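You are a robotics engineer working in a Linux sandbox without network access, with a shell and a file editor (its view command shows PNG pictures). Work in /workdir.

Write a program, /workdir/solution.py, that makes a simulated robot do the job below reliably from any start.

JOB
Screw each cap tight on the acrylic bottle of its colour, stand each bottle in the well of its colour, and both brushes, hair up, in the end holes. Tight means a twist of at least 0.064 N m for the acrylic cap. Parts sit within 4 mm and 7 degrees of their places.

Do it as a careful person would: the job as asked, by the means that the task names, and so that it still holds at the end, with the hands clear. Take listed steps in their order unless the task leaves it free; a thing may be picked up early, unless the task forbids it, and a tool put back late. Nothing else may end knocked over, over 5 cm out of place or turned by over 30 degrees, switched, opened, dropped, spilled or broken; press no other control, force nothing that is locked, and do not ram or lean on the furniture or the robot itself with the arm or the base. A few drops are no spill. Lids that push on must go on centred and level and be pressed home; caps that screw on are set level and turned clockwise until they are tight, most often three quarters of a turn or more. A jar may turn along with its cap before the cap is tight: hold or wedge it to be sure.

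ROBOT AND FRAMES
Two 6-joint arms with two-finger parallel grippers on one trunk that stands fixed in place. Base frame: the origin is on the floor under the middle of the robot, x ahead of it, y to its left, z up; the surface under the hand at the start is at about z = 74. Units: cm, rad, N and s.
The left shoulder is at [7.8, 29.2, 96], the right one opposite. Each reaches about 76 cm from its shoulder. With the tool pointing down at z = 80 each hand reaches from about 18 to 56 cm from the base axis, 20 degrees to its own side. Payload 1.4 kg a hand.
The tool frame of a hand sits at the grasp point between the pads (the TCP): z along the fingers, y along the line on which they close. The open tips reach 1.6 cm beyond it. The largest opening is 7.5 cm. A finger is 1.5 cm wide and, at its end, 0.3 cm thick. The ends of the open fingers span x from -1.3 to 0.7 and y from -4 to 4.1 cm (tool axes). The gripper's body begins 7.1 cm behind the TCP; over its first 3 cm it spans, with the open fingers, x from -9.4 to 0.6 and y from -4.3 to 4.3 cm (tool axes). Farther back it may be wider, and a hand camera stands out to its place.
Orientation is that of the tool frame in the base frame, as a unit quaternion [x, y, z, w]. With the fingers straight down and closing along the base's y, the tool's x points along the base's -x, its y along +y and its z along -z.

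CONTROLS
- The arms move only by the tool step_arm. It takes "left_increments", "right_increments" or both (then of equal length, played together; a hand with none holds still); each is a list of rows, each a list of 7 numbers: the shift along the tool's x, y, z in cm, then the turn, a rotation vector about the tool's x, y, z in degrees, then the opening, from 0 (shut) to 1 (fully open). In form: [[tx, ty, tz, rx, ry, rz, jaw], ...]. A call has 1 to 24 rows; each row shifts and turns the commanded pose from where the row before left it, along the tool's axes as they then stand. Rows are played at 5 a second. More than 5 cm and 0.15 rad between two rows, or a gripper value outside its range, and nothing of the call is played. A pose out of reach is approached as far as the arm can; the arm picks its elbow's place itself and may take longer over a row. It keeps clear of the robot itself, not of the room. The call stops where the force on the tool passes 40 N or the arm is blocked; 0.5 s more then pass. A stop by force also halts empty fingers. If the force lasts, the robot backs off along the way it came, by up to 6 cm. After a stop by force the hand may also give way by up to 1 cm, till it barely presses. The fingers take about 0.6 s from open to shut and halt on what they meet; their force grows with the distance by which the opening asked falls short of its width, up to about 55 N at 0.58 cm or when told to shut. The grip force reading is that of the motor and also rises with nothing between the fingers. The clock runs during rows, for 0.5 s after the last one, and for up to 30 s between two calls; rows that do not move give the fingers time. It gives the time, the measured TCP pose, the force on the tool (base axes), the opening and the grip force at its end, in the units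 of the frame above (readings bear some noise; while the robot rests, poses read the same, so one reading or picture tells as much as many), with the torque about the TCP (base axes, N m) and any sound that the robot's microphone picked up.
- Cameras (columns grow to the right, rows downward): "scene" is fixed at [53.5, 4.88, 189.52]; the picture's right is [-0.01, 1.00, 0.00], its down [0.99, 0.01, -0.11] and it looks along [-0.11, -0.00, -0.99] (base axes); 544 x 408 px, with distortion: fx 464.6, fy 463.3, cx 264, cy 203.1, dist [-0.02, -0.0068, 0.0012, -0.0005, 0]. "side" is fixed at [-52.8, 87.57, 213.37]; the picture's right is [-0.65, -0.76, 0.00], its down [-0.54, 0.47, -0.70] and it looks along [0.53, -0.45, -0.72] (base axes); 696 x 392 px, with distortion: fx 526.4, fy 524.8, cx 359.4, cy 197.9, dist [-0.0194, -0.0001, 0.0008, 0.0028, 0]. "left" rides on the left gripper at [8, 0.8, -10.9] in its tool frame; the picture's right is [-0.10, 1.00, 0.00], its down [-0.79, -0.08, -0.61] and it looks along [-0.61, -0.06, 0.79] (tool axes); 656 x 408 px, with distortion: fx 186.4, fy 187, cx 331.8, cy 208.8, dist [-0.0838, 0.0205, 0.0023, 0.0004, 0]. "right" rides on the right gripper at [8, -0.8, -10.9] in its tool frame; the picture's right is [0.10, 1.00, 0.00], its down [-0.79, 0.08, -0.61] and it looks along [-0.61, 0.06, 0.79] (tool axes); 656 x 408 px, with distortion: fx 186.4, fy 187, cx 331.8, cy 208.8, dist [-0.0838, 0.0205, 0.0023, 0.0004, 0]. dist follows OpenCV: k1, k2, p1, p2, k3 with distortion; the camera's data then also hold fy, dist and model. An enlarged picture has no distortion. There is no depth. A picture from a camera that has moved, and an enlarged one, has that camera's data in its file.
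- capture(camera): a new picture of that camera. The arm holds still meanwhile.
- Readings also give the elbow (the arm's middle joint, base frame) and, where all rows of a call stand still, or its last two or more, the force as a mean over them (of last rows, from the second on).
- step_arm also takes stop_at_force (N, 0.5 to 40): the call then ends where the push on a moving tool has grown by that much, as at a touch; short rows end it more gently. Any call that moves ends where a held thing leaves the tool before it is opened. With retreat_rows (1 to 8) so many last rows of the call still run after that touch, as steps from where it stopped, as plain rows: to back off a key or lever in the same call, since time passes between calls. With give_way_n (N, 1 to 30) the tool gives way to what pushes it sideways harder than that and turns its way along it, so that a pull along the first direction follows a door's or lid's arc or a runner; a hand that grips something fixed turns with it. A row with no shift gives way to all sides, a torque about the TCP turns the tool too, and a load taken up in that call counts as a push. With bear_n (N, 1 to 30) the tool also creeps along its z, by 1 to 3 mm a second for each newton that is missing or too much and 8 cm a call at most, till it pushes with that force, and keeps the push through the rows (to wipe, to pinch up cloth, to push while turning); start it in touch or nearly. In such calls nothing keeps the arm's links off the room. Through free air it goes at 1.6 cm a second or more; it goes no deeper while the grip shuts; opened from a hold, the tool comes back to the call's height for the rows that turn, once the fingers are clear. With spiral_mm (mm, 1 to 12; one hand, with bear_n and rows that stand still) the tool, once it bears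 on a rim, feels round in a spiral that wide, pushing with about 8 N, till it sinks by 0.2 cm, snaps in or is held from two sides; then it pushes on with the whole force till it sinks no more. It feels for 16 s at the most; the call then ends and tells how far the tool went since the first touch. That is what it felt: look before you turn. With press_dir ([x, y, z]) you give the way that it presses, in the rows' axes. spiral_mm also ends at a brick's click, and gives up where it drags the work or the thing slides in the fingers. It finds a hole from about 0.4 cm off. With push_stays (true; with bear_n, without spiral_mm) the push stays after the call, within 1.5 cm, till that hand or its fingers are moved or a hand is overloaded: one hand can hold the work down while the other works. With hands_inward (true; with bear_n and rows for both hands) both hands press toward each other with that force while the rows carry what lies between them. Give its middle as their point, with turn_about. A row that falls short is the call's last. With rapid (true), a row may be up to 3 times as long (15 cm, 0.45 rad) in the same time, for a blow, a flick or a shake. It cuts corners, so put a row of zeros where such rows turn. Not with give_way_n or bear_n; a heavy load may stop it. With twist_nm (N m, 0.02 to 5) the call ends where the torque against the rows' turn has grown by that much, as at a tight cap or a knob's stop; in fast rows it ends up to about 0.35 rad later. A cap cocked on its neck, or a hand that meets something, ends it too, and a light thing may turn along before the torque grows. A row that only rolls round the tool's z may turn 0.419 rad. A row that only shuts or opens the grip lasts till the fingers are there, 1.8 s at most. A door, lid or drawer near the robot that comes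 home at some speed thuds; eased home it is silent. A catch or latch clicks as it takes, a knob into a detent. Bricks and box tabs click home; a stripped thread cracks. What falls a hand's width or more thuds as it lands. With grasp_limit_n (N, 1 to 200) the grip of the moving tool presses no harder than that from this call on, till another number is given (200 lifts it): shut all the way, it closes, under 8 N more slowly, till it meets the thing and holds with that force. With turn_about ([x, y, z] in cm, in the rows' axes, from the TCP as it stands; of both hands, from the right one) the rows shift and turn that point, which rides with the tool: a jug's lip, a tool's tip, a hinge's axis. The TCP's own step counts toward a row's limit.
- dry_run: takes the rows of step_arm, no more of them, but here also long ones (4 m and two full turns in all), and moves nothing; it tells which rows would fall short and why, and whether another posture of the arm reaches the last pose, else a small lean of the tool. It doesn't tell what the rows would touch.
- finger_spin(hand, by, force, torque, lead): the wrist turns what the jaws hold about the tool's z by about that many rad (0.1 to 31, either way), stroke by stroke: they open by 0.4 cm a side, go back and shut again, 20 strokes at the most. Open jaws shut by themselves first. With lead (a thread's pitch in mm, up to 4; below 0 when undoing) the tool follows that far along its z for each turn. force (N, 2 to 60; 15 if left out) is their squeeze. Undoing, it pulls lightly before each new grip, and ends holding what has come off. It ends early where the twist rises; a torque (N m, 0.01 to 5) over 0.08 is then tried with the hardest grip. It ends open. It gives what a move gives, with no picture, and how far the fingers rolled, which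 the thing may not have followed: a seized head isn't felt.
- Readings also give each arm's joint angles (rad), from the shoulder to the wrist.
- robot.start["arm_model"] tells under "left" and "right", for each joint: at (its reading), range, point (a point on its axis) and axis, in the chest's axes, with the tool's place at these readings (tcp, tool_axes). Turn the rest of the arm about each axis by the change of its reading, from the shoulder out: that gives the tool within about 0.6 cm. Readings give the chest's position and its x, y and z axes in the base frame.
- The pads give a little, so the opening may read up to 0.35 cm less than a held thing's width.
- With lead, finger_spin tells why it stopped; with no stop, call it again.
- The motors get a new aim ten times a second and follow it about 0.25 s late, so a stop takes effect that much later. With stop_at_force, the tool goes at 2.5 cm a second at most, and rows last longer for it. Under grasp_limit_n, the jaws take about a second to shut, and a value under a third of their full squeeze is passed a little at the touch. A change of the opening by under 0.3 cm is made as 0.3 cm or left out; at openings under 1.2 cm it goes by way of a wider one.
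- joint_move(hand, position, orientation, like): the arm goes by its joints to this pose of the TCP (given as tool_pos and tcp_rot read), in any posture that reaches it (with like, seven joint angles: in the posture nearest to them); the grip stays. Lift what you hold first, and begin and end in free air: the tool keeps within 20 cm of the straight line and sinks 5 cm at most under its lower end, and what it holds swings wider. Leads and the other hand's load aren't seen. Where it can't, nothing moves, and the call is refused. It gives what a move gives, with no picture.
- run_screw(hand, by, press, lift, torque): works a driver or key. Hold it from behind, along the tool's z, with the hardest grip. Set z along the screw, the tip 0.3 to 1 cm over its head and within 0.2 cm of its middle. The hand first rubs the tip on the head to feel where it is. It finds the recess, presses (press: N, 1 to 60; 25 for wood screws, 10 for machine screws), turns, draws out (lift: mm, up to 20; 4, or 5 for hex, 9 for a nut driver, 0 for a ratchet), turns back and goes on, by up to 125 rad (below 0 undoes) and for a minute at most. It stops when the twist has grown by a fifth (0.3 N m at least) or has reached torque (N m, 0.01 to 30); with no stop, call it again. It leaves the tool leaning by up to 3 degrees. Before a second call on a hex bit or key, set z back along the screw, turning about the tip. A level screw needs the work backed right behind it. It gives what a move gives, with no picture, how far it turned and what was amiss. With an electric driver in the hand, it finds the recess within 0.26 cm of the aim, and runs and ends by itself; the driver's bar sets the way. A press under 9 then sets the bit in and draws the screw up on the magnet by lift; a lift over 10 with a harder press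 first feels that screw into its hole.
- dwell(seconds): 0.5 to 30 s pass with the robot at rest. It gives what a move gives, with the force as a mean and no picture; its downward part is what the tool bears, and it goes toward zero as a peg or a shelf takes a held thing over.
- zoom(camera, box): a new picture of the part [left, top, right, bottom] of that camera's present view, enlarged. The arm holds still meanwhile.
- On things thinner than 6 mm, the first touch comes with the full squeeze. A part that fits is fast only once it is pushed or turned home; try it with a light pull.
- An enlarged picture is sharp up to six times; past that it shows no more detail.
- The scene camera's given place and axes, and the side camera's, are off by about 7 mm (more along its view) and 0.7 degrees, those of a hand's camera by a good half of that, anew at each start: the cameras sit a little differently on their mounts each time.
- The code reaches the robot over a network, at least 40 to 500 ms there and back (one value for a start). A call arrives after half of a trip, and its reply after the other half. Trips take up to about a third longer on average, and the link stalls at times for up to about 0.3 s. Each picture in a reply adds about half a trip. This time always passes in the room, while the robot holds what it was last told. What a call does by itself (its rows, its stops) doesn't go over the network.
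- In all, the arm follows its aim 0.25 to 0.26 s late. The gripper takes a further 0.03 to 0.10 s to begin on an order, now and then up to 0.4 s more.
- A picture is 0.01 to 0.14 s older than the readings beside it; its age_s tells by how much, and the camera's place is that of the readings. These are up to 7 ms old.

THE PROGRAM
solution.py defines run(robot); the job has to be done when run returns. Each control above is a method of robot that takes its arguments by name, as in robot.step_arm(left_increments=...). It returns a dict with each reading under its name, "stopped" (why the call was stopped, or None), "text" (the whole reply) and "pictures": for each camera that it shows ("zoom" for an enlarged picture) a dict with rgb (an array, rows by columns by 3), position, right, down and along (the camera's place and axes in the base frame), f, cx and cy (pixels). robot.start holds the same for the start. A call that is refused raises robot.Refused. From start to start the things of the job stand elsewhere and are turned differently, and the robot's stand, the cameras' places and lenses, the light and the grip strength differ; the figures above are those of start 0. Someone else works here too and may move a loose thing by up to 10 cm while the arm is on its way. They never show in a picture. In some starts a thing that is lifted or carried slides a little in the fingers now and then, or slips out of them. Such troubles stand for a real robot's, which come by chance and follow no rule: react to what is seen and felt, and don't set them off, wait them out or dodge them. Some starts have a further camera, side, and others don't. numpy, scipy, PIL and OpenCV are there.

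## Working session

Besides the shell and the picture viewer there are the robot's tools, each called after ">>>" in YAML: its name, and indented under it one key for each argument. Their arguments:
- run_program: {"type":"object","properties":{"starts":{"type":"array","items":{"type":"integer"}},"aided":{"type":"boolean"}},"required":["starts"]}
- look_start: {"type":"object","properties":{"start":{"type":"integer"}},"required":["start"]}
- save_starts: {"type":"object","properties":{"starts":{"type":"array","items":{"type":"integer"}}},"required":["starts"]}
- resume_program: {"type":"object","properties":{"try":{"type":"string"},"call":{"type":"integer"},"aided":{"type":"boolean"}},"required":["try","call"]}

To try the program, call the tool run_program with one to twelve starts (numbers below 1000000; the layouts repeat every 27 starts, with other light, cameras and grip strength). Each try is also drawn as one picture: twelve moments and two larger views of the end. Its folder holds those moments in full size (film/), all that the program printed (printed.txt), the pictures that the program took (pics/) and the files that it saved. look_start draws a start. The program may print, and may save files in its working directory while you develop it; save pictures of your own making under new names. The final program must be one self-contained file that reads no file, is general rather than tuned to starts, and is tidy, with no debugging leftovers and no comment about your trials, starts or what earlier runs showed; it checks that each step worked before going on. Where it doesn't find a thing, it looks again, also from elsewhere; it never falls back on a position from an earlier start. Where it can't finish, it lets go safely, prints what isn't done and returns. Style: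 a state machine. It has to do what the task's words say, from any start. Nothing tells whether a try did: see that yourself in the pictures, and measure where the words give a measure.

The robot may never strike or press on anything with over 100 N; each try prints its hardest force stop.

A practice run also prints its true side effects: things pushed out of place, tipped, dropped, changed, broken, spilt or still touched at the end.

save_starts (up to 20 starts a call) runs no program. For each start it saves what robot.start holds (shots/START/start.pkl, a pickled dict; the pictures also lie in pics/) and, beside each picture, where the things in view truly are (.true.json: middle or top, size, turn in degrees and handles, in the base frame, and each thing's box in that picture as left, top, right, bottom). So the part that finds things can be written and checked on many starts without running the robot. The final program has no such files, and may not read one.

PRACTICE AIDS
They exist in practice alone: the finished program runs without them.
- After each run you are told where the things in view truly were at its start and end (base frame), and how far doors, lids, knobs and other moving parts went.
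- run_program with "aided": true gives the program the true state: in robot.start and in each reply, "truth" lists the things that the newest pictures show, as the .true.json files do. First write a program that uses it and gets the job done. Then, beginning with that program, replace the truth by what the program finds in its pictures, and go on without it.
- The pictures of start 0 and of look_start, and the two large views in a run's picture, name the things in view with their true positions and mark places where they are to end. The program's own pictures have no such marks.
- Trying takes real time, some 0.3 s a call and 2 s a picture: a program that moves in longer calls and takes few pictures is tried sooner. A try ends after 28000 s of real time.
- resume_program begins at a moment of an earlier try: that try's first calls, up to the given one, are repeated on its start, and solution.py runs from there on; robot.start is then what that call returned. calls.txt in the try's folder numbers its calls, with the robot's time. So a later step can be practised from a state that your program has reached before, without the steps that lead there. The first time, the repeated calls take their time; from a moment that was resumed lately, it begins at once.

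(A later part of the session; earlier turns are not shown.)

```bash
cd /workdir; cat parts/60_scene* parts/70_planning*
```

```text
# ------------------------------------------------------------------- scene

BOARD_HALF, BOARD_OFFSET = np.array([16.5, 40.0, 0.3]), -4.6
REST_HEIGHT, REST_BARS = 1.17, [4.1, 12.9]     # the rest on which the brushes lie, and where its bars cross them
CEILING = 86.0                          # above all that stands on the board, except for the brushes
EVERYWHERE = np.array([300.0, 300.0, 50.0])


class Scene:
    """What is known of the workplace."""

    def __init__(self, arms):
        self.arms, self.stand, self.board, self.hues, self.rests = arms, None, None, None, []
        self.caps = [Thing(CAP, paint) for paint in range(5)]
        self.bottles = [Thing(BOTTLE, paint) for paint in range(5)]
        self.brushes = [Thing(BRUSH), Thing(BRUSH)]

    def things(self):
        """A cap that is on its bottle counts as part of it."""
        loose = [cap for cap, bottle in zip(self.caps, self.bottles) if bottle.shape is BOTTLE]
        return self.bottles + self.brushes + loose

    def missing(self):
        return [thing for thing in self.things() if thing.middle is None]

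    def homes(self, thing):
        """Where the foot of a thing may be at the end."""
        return {CAPPED: self.stand.wells()[thing.paint or 0][None], BRUSH: self.stand.holes()}.get(thing.shape, [])

    def is_home(self, thing):
        return thing.middle is not None and thing.tilt() < 0.12 and any(
            norm(thing.at(0) - foot) < 0.9 for foot in self.homes(thing))

    def lay_rests(self):
        """Put in the bars of the rest under the brushes that lie on it."""
        for brush in self.brushes:
            if brush.middle is not None and brush.tilt() > 1.4 and brush.middle[2] > BOARD_Z + REST_HEIGHT \
                    and all(rest.distance(brush.at(REST_BARS)).min() > 1.0 for rest in self.rests):
                axes = about(2, np.arctan2(brush.axis[1], brush.axis[0]))
                self.rests += [Solid(bar * [1, 1, 0] + BOARD_Z * UP, axes, np.array([0.55, 2.4, 1.65]))
                               for bar in brush.at(REST_BARS)]

    def lay_board(self):
        self.board = Solid(self.stand.at([BOARD_OFFSET, 0, -BOARD_HALF[2]]), self.stand.axes, BOARD_HALF)

    def on_board(self, x, y, z):
        return self.board.centre * [1, 1, 0] + np.stack(grid(x, y, z), 1) @ self.board.axes.T

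    def inside_board(self, points):
        """How far points lie inside the board's rim."""
        return (BOARD_HALF - np.abs((points - self.board.centre) @ self.board.axes))[..., :2].min(-1)

    def support(self, points):
        return np.where(self.inside_board(points) > 0, BOARD_Z, TABLE_Z)

    def solids(self, without=()):
        """All that stands on the table."""
        found = [Solid(np.array([0, 0, TABLE_Z - EVERYWHERE[2]]), np.eye(3), EVERYWHERE)] + self.rests
        if self.stand is not None:
            found += [self.board] + self.stand.solids()
        return found + self.clutter(without)

    def clutter(self, without=()):
        return [solid for thing in self.things() if thing.middle is not None and thing not in without
                for solid in thing.solids()]

    def room_at(self, point):
        """How far a point is from anything known but the brushes' rest."""
        return min(solid.distance(point) for solid in self.solids() if solid not in self.rests)

    def depth_of(self, goal):
        """How far the foot of a thing at a goal lies below the rim of a well, a hole or a neck."""
        return next(rise for rise in np.arange(0, 20, 0.05) if self.room_at(goal.at(0) + (rise + 0.02) * UP) > 0)

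    def landmarks(self, eye):
        """Points on the edges of the stand and the board that an eye can see, and their tangents."""
        corners = self.on_board(*np.outer(BOARD_HALF[:2], [-1, 1]), BOARD_Z)[[0, 1, 3, 2, 0]]
        edges = [self.stand.edges(eye)]
        for start, end in zip(corners, corners[1:]):
            drop = (BOARD_Z - TABLE_Z) * UP * (np.cross(end - start, eye - start)[2] > 0)
            edges.append(straight_edge(start - drop, end - drop, int(norm(end - start))))
        points, tangents = (np.vstack(part) for part in zip(*edges))
        seen = in_sight(points, eye, self.solids())
        return points[seen], tangents[seen]

    def backdrop(self):
        """The space behind the board, where a leaflet or anything else may stand."""
        if self.board is None:
            return Solid(np.array([100.0, 0, 75]), np.eye(3), np.array([50.0, 150, 30]))
        axes = self.board.axes @ about(1, 0.35)
        foot = self.on_board(BOARD_HALF[0] + 1.8, 0, TABLE_Z)[0]
        return Solid(foot + axes @ [40, 0, 14], axes, np.array([40.0, 150, 15]))

    def obstacles(self, arm, without=()):
        """All that an arm has to keep clear of while the other one is parked."""
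        q = backward(arm.side, np.array([25.0, 15 * arm.side, 80]), TOOL_DOWN)
        shift = arm.pose(q)[0] - forward(arm.side, q)[0]
        robot = [Solid(np.array([3.5, 0, 81]) + shift, np.eye(3), np.array([11.9, 44, 3.4]))]
        robot += [Solid(arm_root(side) + shift, np.eye(3), np.array([5.5, 5.5, 16]), True) for side in (-1, 1)]
        return self.solids(without) + robot + [self.backdrop()]

    def other_arms(self, arm):
        return [Solid(centre, np.eye(3), np.full(3, radius), True)
                for other in self.arms if other is not arm and not other.parked
                for centre, radius in zip(*other.balls(other.q, other.gap)) if radius > 0.4]


def ceiling(height):
    return Solid(np.array([0, 0, height - EVERYWHERE[2]]), np.eye(3), EVERYWHERE)


def clearance(arm, q, gap, solids, load=None):
    """For each set of joint angles, how near the arm comes to the solids; 2 stands for anything more."""
    centres, radii = arm.balls(q, gap, load)
    centres = np.ascontiguousarray(np.moveaxis(centres, -2, 0)).reshape(len(radii), -1, 3)
    gaps = np.full(centres.shape[1], 2.0)
    if len(gaps):
        low, high = centres.min(1) - radii[:, None] - 2, centres.max(1) + radii[:, None] + 2
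        for solid in solids:
            reach = np.abs(solid.axes) @ solid.half
            near = np.all((low < solid.centre + reach) & (high > solid.centre - reach), -1)
            if near.any():
                gaps = np.minimum(gaps, (solid.distance(centres[near]) - radii[near, None]).min(0))
    return gaps.reshape(np.shape(q)[:-1])


def in_sight(points, eye, solids):
    steps = np.minimum(0.3 * 1.3 ** np.arange(20), 0.9 * norm(eye - points)[..., None])
    rays = points[..., None, :] + steps[..., None] * unit(eye - points)[..., None, :]
    clear = np.ones(points.shape[:-1], bool)
    for solid in solids:
        clear &= solid.distance(rays).min(-1) > -0.03
    return clear
# ---------------------------------------------------------------- planning

BACK_OFF, HOVER = 3.2, 1.6              # cm before a grasp, and above a place
JAW_ROOM, RELEASE_ROOM = 1.6, 0.9       # cm by which the jaws are wider than a thing, before and after holding it
LEAST_ROOM, LEAST_CLEARANCE = 0.06, 0.15
AZIMUTHS = degrees(0, 345, 15)
TURNING_STEP = np.radians(10)
TUCKED = backward(1, arm_root(1) + [25, 0, 4], TOOL_DOWN)[1:]


@dataclass
class Transfer:
    """One way to take a thing to a goal."""
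    arm: Arm
    thing: Thing
    goal: Thing
    held: Thing                         # the thing in tool axes
    width: float
    pick: np.ndarray                    # joint angles at the grasp
    cost: float
    onto: Thing = None                  # the bottle, if the goal is on its neck


def frame_of(axis):
    return np.stack([*across(axis), axis], -1)


def holds_of(thing):
    """Ways in which a thing can lie between the jaws: (the thing in tool axes, its width there, a cost)."""
    return [(replace(thing, middle=[0, 0, depth] + (thing.shape.length / 2 - height) * axis, axis=axis), width, fee)
            for height, depth, width, fee in thing.shape.grips
            for axis in about(1, degrees(-175, 180, 5)) @ -UP]


def pose_to_hold(thing, held, axes):
    """The tool pose nearest to the given axes at which what is held coincides with a thing."""
    axes = turn_onto(axes @ held.axis, thing.axis) @ axes
    return thing.middle - axes @ held.middle, axes


def best_poses(arm, thing, holds, spare, solids, strictness=1.0):
    """For each hold, the cost and the joint angles of the best way to have the hand on a thing."""
    helds, widths, fees = (np.array(part)[:, None] for part in zip(*holds))
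    frames = frame_of(np.array([held.axis for held in helds[:, 0]]))
    axes = frame_of(thing.axis) @ about(2, AZIMUTHS) @ inverse(frames)[:, None]
    tcp = thing.middle - apply(axes, np.array([held.middle for held in helds[:, 0]])[:, None])
    q = arm.joints(np.stack([tcp, tcp - BACK_OFF * axes[..., 2], tcp + 4.5 * UP, tcp + 8 * UP]), axes)
    if thing.shape is not BRUSH or thing.tilt() > 0.5:
        q[3] = np.where(joint_room(q[3])[..., None] > joint_room(q[2])[..., None].clip(0, 0.3), q[3], q[2])
    room, lean = joint_room(q).min(0), np.arccos(np.clip(-axes[..., 2, 2], -1, 1))
    clear = np.zeros(room.shape)
    for width in np.unique(widths):
        trial = (room > strictness * LEAST_ROOM) & (lean < 1.6) & (widths == width)
        clear[trial] = clearance(arm, q[:, trial], width + spare, solids + thing.solids()).min(0)
    cost = (3 * np.maximum(0.3 - room, 0) + 0.7 * np.maximum(1.0 - clear, 0) + 0.25 * lean + 0.3 * lean ** 2
            + 0.06 * np.abs(q[0, ..., 5]) + 0.1 * np.abs(q[0, ..., 4] - np.pi / 2) + fees)
    cost = np.where(clear > strictness * LEAST_CLEARANCE, cost, np.inf)
    best = np.arange(len(holds)), cost.argmin(1)
    return cost[best], q[0][best]


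def turning_arc(scene, arm, bottle, without):
    """Tool axes along a clockwise stroke round the cap of a bottle; None if there is little room for one."""
    outward = np.arctan2(*(bottle.middle - arm_root(arm.side))[1::-1])
    height, depth, width, _ = CAP_GRIP
    axes = tool_axes(outward - TURNING_STEP * np.arange(-12, 13), 0.0)
    q = arm.joints(bottle.at(CAP_TIGHT + height + depth + np.array([[0], [BACK_OFF]])), axes)
    free = joint_room(q).min(0) > 0.1
    free[free] = clearance(arm, q[0, free], width + JAW_ROOM, scene.obstacles(arm, without)) > 0.4
    runs = np.split(np.arange(len(free)), np.flatnonzero(np.diff(free)) + 1)
    longest = max(runs, key=lambda run: free[run].sum())
    return axes[longest[max(len(longest) // 2 - 9, 0):][:18]] if free[longest].sum() >= 13 else None


def turners(scene, bottle, without):
    """The arms that can turn the cap of a bottle where it stands, each with its stroke, the best first."""
    if bottle.tilt() > 0.1 or scene.inside_board(bottle.middle) < 2.2:
        return []
    arcs = [(arm, turning_arc(scene, arm, bottle, without)) for arm in scene.arms]
    return sorted([(arm, arc) for arm, arc in arcs if arc is not None],
                  key=lambda option: 0.1 * abs(norm(bottle.middle - arm_root(option[0].side)) - 36) - len(option[1]))


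def free_places(scene, thing, toward, count):
    """Free places on the board with their costs, the handiest for a thing on its way toward a point first."""
    feet = scene.on_board(np.arange(-13, 14, 2.0), np.arange(-36, 37, 2.0), BOARD_Z)
    solids = [solid for solid in scene.solids([thing]) if solid.half.max() < 30]
    room = np.min([solid.distance(feet + height * UP) for solid in solids for height in (0.5, 1.6)], axis=0)
    reach = [norm((feet - arm_root(side))[:, :2]) for side in (np.sign(thing.middle[1]), np.sign(toward[1]))]
    cost = (0.25 * np.maximum(7 - room, 0) + 0.15 * np.maximum(7 - scene.inside_board(feet), 0)
            + 0.1 * np.maximum(27 - feet[:, 0], 0) + 0.005 * (norm(feet - toward) + norm(feet - thing.middle)))
    order = np.argsort(cost + sum(0.05 * np.maximum(np.abs(r - 35) - 8, 0) for r in reach))
    chosen = []
    for i in order[room[order] > 3.4]:
        if len(chosen) < count and all(norm(feet[i] - other) > 5 for other, _ in chosen):
            chosen.append((feet[i], cost[i]))
    return chosen


def stopovers(scene, thing, toward):
    """Poses in which a thing can be set down, with their costs: first none, then standing ones, then lying ones."""
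    yield []
    if thing.shape is not BRUSH:
        yield [(thing.put(foot), cost) for foot, cost in free_places(scene, thing, toward, 22)]
    solids = [solid for solid in scene.solids([thing]) if solid.half.max() < 30]
    lying = [(replace(thing, middle=foot + thing.shape.radius * UP, axis=axis), cost + 1)
             for foot, cost in free_places(scene, thing, toward, 7) for axis in about(2, AZIMUTHS[::3]) @ [1.0, 0, 0]]
    yield [(pose, cost) for pose, cost in lying if min(s.distance(pose.balls()[0]).min() for s in solids) > 2.5]


def next_transfer(scene, thing, toward, goal=None, suits=None):
    """The first step of the cheapest way to take a thing to a goal, or else to any free place that suits."""
    holds = holds_of(thing)
    obstacles = [scene.obstacles(arm, [thing]) for arm in scene.arms]

    def ways(pose, spare):
        options = [best_poses(arm, pose, holds, spare, solids) for arm, solids in zip(scene.arms, obstacles)]
        return [np.concatenate(part) for part in zip(*options)]

    first, picks = ways(thing.as_gripped(), JAW_ROOM)
    first = first + np.random.default_rng(thing.failures).uniform(0, 0.4 * thing.failures, len(first))
    poses, costs, fees, ends, best = [], [], [], [], None
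    if goal is not None:
        poses, costs, fees, ends = [goal], [1.3 * ways(goal, RELEASE_ROOM)[0]], [0.0], [0.0]
    for more in stopovers(scene, thing, toward) if np.isfinite(first).any() else []:
        for pose, fee in more:
            poses, costs, fees = poses + [pose], costs + [ways(pose, JAW_ROOM)[0]], fees + [fee]
            ends.append(0.0 if goal is None and pose.tilt() < 0.1 and suits(pose) else np.inf)
        if not poses:
            continue
        table, left = np.array(costs), np.array(ends)
        for _ in range(2):
            left = np.minimum(left, (1 + (table[:, None] + table).min(2) ** 2 + fees + left).min(1))
        total = 1 + (first + table) ** 2 + (fees + left)[:, None]
        place, way = np.unravel_index(total.argmin(), total.shape)
        if np.isfinite(total[place, way]):
            arm, hold = divmod(way, len(holds))
            best = Transfer(scene.arms[arm], thing, poses[place], *holds[hold][:2], picks[way], total[place, way])
            if best.cost < (12 if more or thing.shape is BRUSH else 2.8):
                break
    return best


def toward_capping(scene, bottle, cap):
    """The next transfer on the way to having a cap on its bottle, at a place where it can be turned."""
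    def turnable(pose):
        return bool(turners(scene, pose, [bottle, cap]))

    if not turnable(bottle):
        return next_transfer(scene, bottle, bottle.middle if cap.middle is None else cap.middle, suits=turnable)
    if cap.is_askew():
        return next_transfer(scene, cap, bottle.middle, suits=lambda pose: True)
    goal = cap.put(bottle.at(CAP_SET))
    transfer = next_transfer(scene, cap, bottle.middle, goal)
    return transfer and replace(transfer, onto=bottle if transfer.goal is goal else None)


def toward_home(scene, thing):
    """The next transfer on the way to a bottle's well, or to the handier of the free holes."""
    free = [foot for foot in scene.homes(thing)
            if all(solid.distance(foot + 7.5 * UP) > 0 for solid in scene.clutter([thing]))]
    transfers = [next_transfer(scene, thing, foot, thing.put(foot)) for foot in free]
    return min(filter(None, transfers), key=lambda transfer: transfer.cost, default=None)


def handiest(scene, arm, goals):
    """Of some goals with their costs, the best for what a hand holds, and the joint angles there."""
    solids, hold = scene.obstacles(arm), [(arm.load, arm.gap, 0.0)]
    options = [(*best_poses(arm, goal, hold, RELEASE_ROOM, solids, 0.3), goal, fee) for goal, fee in goals]
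    cost, q, goal, _ = min(options, key=lambda option: option[0][0] + option[3])
    if np.isinf(cost[0]):
        raise Trouble(f"the {arm.name} hand can't set down the {goal.shape.name} as it holds it")
    return goal, q[0]


def make_room(scene, blocked):
    """A transfer that takes away a neighbour of a thing that no hand can get at."""
    def reachable(without):
        return any(np.isfinite(best_poses(arm, blocked.as_gripped(), holds_of(blocked), JAW_ROOM,
                                          scene.obstacles(arm, [blocked] + without))[0]).any() for arm in scene.arms)

    near = [thing for thing in scene.things() if thing is not blocked and thing.middle is not None
            and norm(thing.middle - blocked.middle) < 22 and not scene.is_home(thing)]
    near.sort(key=lambda thing: (not reachable([thing]), norm(thing.middle - blocked.middle)))
    for thing in near:
        transfer = next_transfer(scene, thing, thing.middle, suits=lambda pose: norm(pose.middle - blocked.middle) > 22)
        if transfer:
            return transfer
    return None


def rise(arm, q, height):
    """Joint angles up from q until hand and load are above a height, giving way where the reach ends."""
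    tcp, axes = arm.pose(q)
    centres, radii = arm.balls(q, arm.opening, arm.load)
    lift = max(height - (centres[:, 2] - radii).min(), 0)
    shifts = np.array(sorted(np.arange(-10, 16, 0.5), key=abs))[:, None] * unit((arm_root(arm.side) - tcp) * [1, 1, 0])
    options = arm.joints(tcp + np.linspace(0, lift, int(lift) + 2)[:, None, None] * UP + shifts, axes)
    fits = joint_room(options) > min(LEAST_ROOM, joint_room(q) - 0.005)
    return options[np.arange(len(options)), fits.argmax(1)] if fits.any(1).all() else None


def route(scene, arm, goal):
    """A path of joint angles to a goal: up, over everything, and down."""
    solids = scene.obstacles(arm) + scene.other_arms(arm)
    allowed = min(clearance(arm, np.array([arm.q, goal]), arm.opening, solids, arm.load).min() - 0.1, 0.2)
    for extra in (0, 2, 5, 9, 13):
        up, down = rise(arm, arm.q, CEILING + extra), rise(arm, goal, CEILING + extra)
        if up is None or down is None or \
                clearance(arm, np.vstack([up, down]), arm.opening, solids, arm.load).min() < allowed:
            continue
        tucked = [np.append(q[0], TUCKED + [-0.02 * extra, 0, 0, 0, 0]) for q in (up[-1], down[-1])]
        for stations in ([up[-1], down[-1]], [up[-1], (tucked[0] + tucked[1]) / 2, down[-1]],
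                         [up[-1], *tucked, down[-1]]):
            over = np.vstack([np.linspace(a, b, 30) for a, b in zip(stations, stations[1:])])
            clear = clearance(arm, over, arm.opening, solids + [ceiling(CEILING - 1.5)], arm.load)
            if clear.min() > min(1.0, clear[0] - 0.05, clear[-1] - 0.05):
                return np.vstack([up, over, down[::-1]])
    raise Trouble(f"no free way for the {arm.name} arm")


def parking(arm):
    return np.append(-np.pi / 2, TUCKED)


def viewpoints(scene, arm, target, distances, steepness, rng):
    """Joint angles, and the camera's places, at which a hand camera has a target in the clear part of its view."""
    count = 4000
    axes = tool_axes(rng.uniform(-2.2, 2.2, count), rng.uniform(-0.35, 1.2, count))
    axes = axes @ about(0, rng.uniform(-0.45, 0.45, count))
    eyes = target - axes @ unit([-0.2, 0, 1]) * rng.uniform(*distances, (count, 1))
    q = arm.joints(eyes - axes @ arm.camera.mount_place, axes)
    usable = np.flatnonzero((joint_room(q) > 0.15) & (unit(eyes - target)[:, 2] > steepness))[:500]
    usable = usable[clearance(arm, q[usable], FULL_GAP, scene.obstacles(arm) + [ceiling(CEILING + 1)]) > 1.9]
    return q[usable], eyes[usable]
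```

```bash
cd /workdir; cat parts/80_finding* parts/85_eyes*
```

```text
# ----------------------------------------------------------------- finding


def locate_camera(scene, view, spread, rng):
    """Correct a view's camera pose by the stand and the board; gives the number of edge points that agree."""
    points, tangents = scene.landmarks(view.place)
    near = ((points - view.place) @ view.axes[:, 2] > 3) & np.all(np.abs(view.project(points) / view.size - 0.5) < 0.7, 1)
    points, tangents, spread = points[near], tangents[near], np.repeat(spread, 3)

    def outline(correction, view):
        turn = from_vector(correction[..., :3])
        return (points - view.place - correction[..., None, 3:]) @ turn + view.place, tangents @ turn, near[near]

    if len(points) < 20:
        return 0
    guess = search_outline([view], outline, np.zeros(6), spread, rng, 1500)
    fit = max((fit_outline([view], outline, guess + np.append(np.zeros(3), slip), 1.5 * spread, prior=np.zeros(6))
               for slip in (scene.stand.slips() if spread[3] > 0.6 else np.zeros((1, 3)))), key=Fit.share)
    if fit.share() < 0.78 or fit.count() < 20:
        return 0
    view.axes, view.place = from_vector(fit.values[:3]) @ view.axes, view.place + fit.values[3:]
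    view.covariance = fit.covariance
    return fit.count()


def fit_stand(stand, view, solids, spread, rng):
    """The stand where a view with a known camera shows it, or None."""
    points, tangents = stand.edges(view.place)
    clear = in_sight(points, view.place, solids + stand.solids())

    def outline(pose, _):
        turn = inverse(about(2, pose[..., 3]))
        return (points - stand.origin) @ turn + stand.origin + pose[..., None, :3], tangents @ turn, clear

    spread = np.array([spread, spread, 0.1 if spread < 0.6 else 0.001, 0.05 * spread])
    guess = search_outline([view], outline, np.zeros(4), spread, rng, 1000)
    fit = max((fit_outline([view], outline, guess + np.append(slip, 0), spread)
               for slip in (stand.slips() if spread[0] > 0.6 else np.zeros((1, 3)))), key=Fit.share)
    x, y, z = stand.origin + fit.values[:3]
    return Stand(x, y, stand.yaw + fit.values[3], z) if fit.share() > 0.55 and fit.count() > 24 else None


@dataclass
class Sighting:
    """A thing fitted to pictures."""
    thing: Thing
    fit: Fit
    tint: np.ndarray                    # of its coloured parts
    painted: float                      # the share of these parts that has this tint

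    def fits(self):
        return self.fit.share() > 0.66 and self.fit.count() > 20

    def is_sure(self):
        """A cap that doesn't show its coloured top has to fit all the better."""
        return self.fits() and (self.fit.share() > 0.8 if self.thing.is_overturned() else self.painted > 0.7)

    def is_absent(self):
        return self.fit.shown.sum() > 24 and self.fit.share() < 0.5 and self.painted < 0.45

    def merit(self):
        return self.fit.share() + 0.4 * self.painted + 0.03 * np.log(self.fit.count() + 1)


def likeness(tints, tint=None):
    """From 0 to 1, how plainly tints show a colour, or the colour of a given tint."""
    return np.clip((norm(tints) - 0.2) / 0.2, 0, 1) * (tint is None or unit(tints) @ unit(tint) > 0.9)


def fit_thing(thing, views, solids, spread, rng=None, side=None, slack=0.001):
    """Fit a thing to views. The spread is that of its shift to one side, to the other and along it, and of its tilts."""
    side = across(thing.axis)[0] if side is None else side
    frame, spread = np.array([side, np.cross(thing.axis, side), thing.axis]), np.array(spread)

    def pose(values):
        return thing.middle + values[..., :3] @ frame, unit(thing.axis + values[..., 3:] @ frame[:2])

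    def outline(values, view):
        points, tangents, usable = thing.shape.outline(*pose(values), view.place)
        return points, tangents, usable & clear[view]

    clear = {view: in_sight(thing.shape.outline(thing.middle, thing.axis, view.place)[0], view.place, solids)
             for view in views}
    guess = np.zeros(5) if rng is None else search_outline(views, outline, np.zeros(5), spread, rng, 750)
    fit = fit_outline(views, outline, guess, spread, (6, 4, 3, 2.5), np.zeros(5),
                      [slack * view.scale_at(thing.middle) for view in views])
    middle, axis = pose(fit.values)
    tints = [np.zeros((1, 2))]
    for view in views:
        points, facing = thing.shape.paint_points(middle, axis, view.place)
        pixels = view.project(points)
        tints.append(sample(view.tint, pixels)[facing & view.shows(pixels) & in_sight(points, view.place, solids)])
    tints = np.vstack(tints)
    tint = np.median(tints, axis=0)
    return Sighting(replace(thing, middle=middle, axis=axis), fit, tint, likeness(tints, tint).mean())


def resting_spread(thing, shift):
    """The spread for fitting a thing that rests on something and may be off by about a shift."""
    if abs(thing.axis[2]) > 0.995:
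        return shift, shift, 0.08, 0.015, 0.015
    if abs(thing.axis[2]) < 0.1:
        return shift, 0.15, shift, 0.03 + 1.5 * shift / thing.shape.length, 0.03
    return shift, shift, 0.25, 0.15, 0.15


def showing(views, point, most=7):
    """The views that show a point largest."""
    views = [view for view in views if view.shows(view.project(point), 6) and (point - view.place) @ view.axes[:, 2] > 3]
    views = sorted(views, key=lambda view: -view.scale_at(point))[:most]
    return [view for view in views if view.scale_at(point) > 0.45 * views[0].scale_at(point)]


def fit_resting(thing, views, solids, shift, rng):
    """Fit a thing that rests on something, leaving out the worst views where several others agree."""
    first = fit_thing(thing, views, solids, resting_spread(thing, shift), rng, slack=0.15)
    good = [view for view, shown, matched in zip(views, first.fit.shown, first.fit.matched) if matched > 0.6 * shown + 4]
    if max(2, 0.4 * len(views)) <= len(good) < len(views):
        return fit_thing(first.thing, good, solids, resting_spread(thing, 0.2), slack=0.15)
    return first


def resting_poses(scene, shape, point, overturned):
    """Middles and axes of the ways in which a thing of that shape may rest with a part of it near a point."""
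    def raised(spots, height):
        return spots * [1, 1, 0] + np.outer(scene.support(spots) + height, UP)

    around = np.arange(-3, 4) * (0.4 if shape is CAP else 0.25)
    upright = raised(point + np.stack(grid(around, around, 0), 1), shape.length / 2)
    poses = [(middle, UP) for middle in upright] if shape is CAP or point[2] > BOARD_Z + 4 else []
    if point[2] < BOARD_Z + 4 and (overturned or shape is not CAP):
        azimuths = about(2, degrees(0, 358, 2 if shape is BRUSH else 10))[..., 0]
        for height in {CAP: [0.5, 1.6], BRUSH: [1, 3, 5, 7, 9, 11, 13, 18.6]}.get(shape, [0.4, 1.0, 6.5, 7.2, 8.0]):
            for rest in (0, REST_HEIGHT) if shape is BRUSH else (0,):
                poses += zip(raised(point + (shape.length / 2 - height) * azimuths, shape.radius + rest), azimuths)
    if shape is CAP:
        outward = unit([-scene.inside_board(point + step) for step in np.eye(3)] + scene.inside_board(point))
        poses += [(middle, -UP) for middle in upright if overturned]
        poses += [(middle * [1, 1, 0] + (BOARD_Z + 0.95) * UP, unit(UP + slope * outward))
                  for middle in upright[np.abs(scene.inside_board(upright)) < 1.6] for slope in (0.25, 0.45)]
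    return np.array(poses)


def likeliest(shape, poses, views, tint):
    """The one of some poses that suits the edges and a tint in the views best: its merit, and the thing."""
    merits = outline_merit(views, lambda trials, view: shape.outline(trials[:, 0], trials[:, 1], view.place), poses)
    for view in views:
        points, facing = shape.paint_points(poses[:, 0], poses[:, 1], view.place)
        pixels = view.project(points)
        painted = np.where(facing & view.shows(pixels), likeness(sample(view.tint, pixels), tint), 0.4)
        merits += 0.4 / len(views) * painted.mean(1)
    return merits.max(), Thing(shape, None, *poses[merits.argmax()])


def best_sighting(scene, shapes, point, views, rng, overturned):
    """The thing that explains best what the views show at a point, or None."""
    views = showing(views, point)
    guesses = [likeliest(shape, poses, views, None) for shape in shapes if views
               for poses in np.array_split(resting_poses(scene, shape, point, overturned), 3)]
    guesses.sort(key=lambda guess: -guess[0])
    sightings = [fit_resting(thing, views, scene.solids(), 0.35, rng)
                 for merit, thing in guesses[:4] if merit > max(0.28, guesses[0][0] - 0.12)]
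    best = max(sightings, key=Sighting.merit, default=None)
    if best and best.thing.shape is not CAP and best.thing.tilt() > 1:
        line, reach = best.thing, best.thing.shape.length
        for way in (1, -1):
            poses = np.array([(middle, way * line.axis) for middle in line.at(np.arange(0, reach, 0.2))])
            slid = likeliest(line.shape, poses, views, best.tint)[1]
            sightings.append(fit_resting(slid, showing(views, slid.middle) or views, scene.solids(), 0.15, None))
    return max(filter(Sighting.is_sure, sightings), key=Sighting.merit, default=None)


def vivid_spots(scene, views, height):
    """Points at a height above the board where the views agree on a colour that nothing known explains."""
    xs, ys = np.arange(-22, 27.1, 0.3), np.arange(-58, 58.1, 0.3)
    points, votes, count = scene.on_board(xs, ys, BOARD_Z + height), 0, 0.6
    known = [solid.centre + cube(0, 1) * (solid.half + 0.2) @ solid.axes.T
             for solid in scene.solids() if solid.half.max() < 30 and solid not in scene.rests]
    for view in views:
        mask = np.zeros(view.rgb.shape[:2], np.float32)
        for corners in known:
            if ((corners - view.place) @ view.axes[:, 2]).min() > 1:
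                cv2.fillConvexPoly(mask, cv2.convexHull(view.project(corners).astype(np.int32)), 1)
        pixels = view.project(points)
        shown = view.shows(pixels) & (sample(mask, pixels) < 0.5)
        votes, count = votes + shown * likeness(sample(view.tint, pixels)), count + shown
    chart = cv2.GaussianBlur((votes / count).reshape(len(xs), len(ys)), (0, 0), 1.5 if height < 4 else 3.0)
    peaks = np.flatnonzero((chart == cv2.dilate(chart, np.ones((11, 11)))) & (chart > 0.36))
    spots, merits = points[peaks], chart.ravel()[peaks]
    return spots[np.argsort(-merits - (scene.inside_board(spots) > -2))][:40]


def paint_of(scene, tint):
    """The well whose mark has a tint, or None."""
    cosines = scene.hues @ unit(tint)
    return int(cosines.argmax()) if cosines.max() > 0.85 and norm(tint) > 0.25 else None


def identify(scene, sighting):
    """The missing thing that a sighting shows, or None."""
    seen, paint = sighting.thing, paint_of(scene, sighting.tint)
    kind = {BRUSH: scene.brushes, CAP: scene.caps}.get(seen.shape, scene.bottles)
    missing = [thing for thing in scene.missing() if thing in kind]
    if seen.shape is BRUSH:
        return missing[0] if missing and norm(sighting.tint) > 0.3 else None
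    if seen.is_overturned() and len(missing) == 1:
        return missing[0]
    return next((thing for thing in missing if thing.paint == paint), None)


def refit(scene, thing, views, rng=None, screens=()):
    """The best sighting of a known thing at its place, in any shape that it may have; None if no view shows it."""
    views = showing(views, thing.middle)
    return max((fit_resting(thing.shaped(shape), views, scene.solids([thing]) + list(screens), 0.25, rng)
                for shape in thing.looks() if views), key=Sighting.merit, default=None)


def review(scene, views, rng):
    """Check the known things against the views; those that are gone become missing."""
    for thing in scene.things():
        sighting = thing.middle is not None and refit(scene, thing, views, rng)
        if sighting and sighting.is_sure():
            thing.update(sighting.thing)
        elif sighting and sighting.is_absent():
            thing.middle = None


def search(scene, views, rng, overturned):
    """Look for the missing things in the views; gives the vivid spots that stay unexplained."""
    for thing in scene.missing():
        for foot in scene.homes(thing):
            if scene.room_at(foot + 7.5 * UP) > 0:
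                sighting = refit(scene, thing.put(foot), views, rng)
                if thing.middle is None and sighting and sighting.is_sure() and identify(scene, sighting) is thing:
                    thing.update(sighting.thing)
    spots = []
    for height in (7.2, 1.8):
        for point in vivid_spots(scene, views, height):
            shapes = [shape for shape in (BOTTLE, LOOSE, CAPPED) + ((CAP, BRUSH) if height < 4 else ())
                      if any(shape in thing.looks() for thing in scene.missing())]
            if scene.room_at(point) > 0.5:
                sighting = best_sighting(scene, shapes, point, views, rng, overturned)
                thing = sighting and scene.room_at(sighting.thing.middle) > 0.3 and identify(scene, sighting)
                if thing:
                    thing.update(sighting.thing)
                spots.append(point)
    return [point for point in spots if scene.room_at(point) > 1.5]
# ----------------------------------------------------------------- looking

STAND_COUNT = 130                       # edge points that make a view of the whole stand trustworthy


class Surveyor:
    """Moves the hands through free air, and uses the cameras to keep the scene up to date."""

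    def __init__(self, robot):
        self.arms = [Arm(robot, name) for name in ("left", "right")]
        self.scene, self.overhead = Scene(self.arms), Camera(robot, "scene")
        self.rng = np.random.default_rng(0)
        self.located = {arm: [] for arm in self.arms}       # views that each arm's errors are learnt from

    def park(self, arm):
        if not arm.parked:
            arm.follow(route(self.scene, arm, parking(arm)))
            arm.parked = True

    def park_both(self):
        for arm in sorted(self.arms, key=lambda arm: -arm.side * arm.pose()[0][1]):
            self.park(arm)

    def move(self, arm, q, stride=3.0):
        """Take a hand to joint angles, with the other hand out of the way."""
        self.park(next(other for other in self.arms if other is not arm))
        arm.follow(route(self.scene, arm, q), stride)

    def look_at(self, points, distances, earlier):
        """A picture of the points by the nearer hand, from another side than earlier ones; None if out of reach."""
        target = points.mean(0)
        arm = min(self.arms, key=lambda arm: norm(target - arm_root(arm.side)))
        q, eyes = viewpoints(self.scene, arm, target, distances, 0.55, self.rng)
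        if not len(q):
            return None
        rays = unit(eyes - target)
        others = [unit(view.place - target) for view in earlier if view.shows(view.project(target))]
        novelty = np.min([np.full(len(q), 0.7)] + [angle_between(rays, other) for other in others], axis=0)
        self.move(arm, q[np.argmax(0.6 * rays[:, 2] - 0.12 * norm(q - arm.q) + novelty)])
        view = arm.camera.look(points)
        if locate_camera(self.scene, view, (0.012, 0.35), self.rng):
            self.located[arm].append(view)
        return view

    def look_down(self, points):
        """A picture by the overhead camera, with the arms masked."""
        view = self.overhead.look(points)
        view.hidden = np.zeros(view.rgb.shape[:2], np.float32)
        for arm in self.arms:
            joints = np.vstack([*forward(arm.side, arm.q)[2], arm.camera.pose_at(arm.q)[0]])
            for centre in np.vstack([np.linspace(a, b, 9) for a, b in zip(joints, joints[1:])]):
                cv2.circle(view.hidden, view.project(centre).astype(int).tolist(), int(7 * view.scale_at(centre)), 1, -1)
        return view

    def stands_in_view(self, look):
        """Poses at which pictures show the stand, each with its picture."""
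        for candidate in stand_candidates(look(np.stack(grid([20, 70], [-45, 45], BOARD_Z), 1))):
            view = look(candidate.corners(3))
            stand = fit_stand(candidate, view, [], 0.8, self.rng)
            if stand:
                yield stand, view

    def find_stand(self):
        """Look for the stand on its board from above and, failing that, with each hand."""
        scene = self.scene
        for arm in [None] + self.arms:
            if arm:
                self.move(arm, backward(arm.side, np.array([30, 12 * arm.side, 112]), tool_axes(-0.3 * arm.side, 0.8)))
            for scene.stand, view in self.stands_in_view(arm.camera.look if arm else self.look_down):
                scene.lay_board()
                if locate_camera(scene, view, (0.012, 0.7), self.rng) > STAND_COUNT:
                    if not arm:
                        self.overhead.adopt(view)
                    return
            scene.stand = scene.board = None
        raise Trouble("the stand is not to be found")

    def follow_stand(self):
        """Find the stand anew if it has been moved on its board."""
        view = self.look_down(self.scene.stand.corners(3))
        if not fit_stand(self.scene.stand, view, self.scene.clutter(), 0.3, self.rng):
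            self.scene.stand = next(self.stands_in_view(self.look_down), [self.scene.stand])[0]

    def calibrate(self, arm):
        """Learn an arm's errors from pictures of the stand in many postures."""
        stand, postures = self.scene.stand, []
        views = self.located[arm] = []
        arm.errors = arm.USUAL_ERRORS
        for _ in range(16):
            target = stand.at([0, self.rng.uniform(-4, 4), DECK_HEIGHT])
            q, eyes = viewpoints(self.scene, arm, target, (21, 30), 0.6, self.rng)
            q = q[stand.local(eyes)[:, 0] < 4]
            if not len(q):
                continue
            apart = norm((q[:, None] - postures) * [2, 1, 1, 1, 1.5, 0.7]).min(1) if postures else -norm(q - q.mean(0))
            postures.append(q[apart.argmax()])
            self.move(arm, postures[-1])
            view = arm.camera.look(stand.corners(4 if len(views) < 2 else 2))
            if locate_camera(self.scene, view, (0.015, 0.4) if views else (0.05, 1.5), self.rng) > STAND_COUNT:
                views.append(view)
                if arm.calibrate(views) < 2.5 and len(views) >= 8:
                    return
        raise Trouble(f"the {arm.name} hand's camera doesn't make out the stand")

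    def sweep(self):
        """Pictures of the board and the table round it, from above and by both hands."""
        scene, views = self.scene, []
        self.park_both()
        self.follow_stand()
        tiles = [self.look_down(scene.on_board([x - 14, x + 14], [y - 16, y + 16], BOARD_Z))
                 for x, y in zip(*grid([-10, 10], [-42, -14, 14, 42]))]
        for view in tiles:
            locate_camera(scene, view, (0.002, 0.15), self.rng)
        for y, x in zip(*grid([-42, -21, 0, 21, 42], [-9, 9])):
            view = self.look_at(scene.on_board([x - 13, x + 13], [y - 13, y + 13], BOARD_Z + 2), (26, 33), views)
            views += [view] if view else []
        return tiles + views

    def survey(self, views=()):
        """Check all known things and look for the others; where a spot stays unclear, from nearer by."""
        scene, views = self.scene, list(views) + self.sweep()
        for arm in self.arms:
            self.located[arm] = self.located[arm][:8] + self.located[arm][8:][-16:]
            arm.calibrate(self.located[arm])
        review(scene, views, self.rng)
        for spot in search(scene, views, self.rng, False)[:6]:
            if scene.missing() and scene.room_at(spot) > 1.5:
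                near = []
                for _ in range(3):
                    near += filter(None, [self.look_at(cube(spot, 7), (20, 26), near)])
                search(scene, near, self.rng, True)
        if scene.missing():
            search(scene, views, self.rng, True)
```

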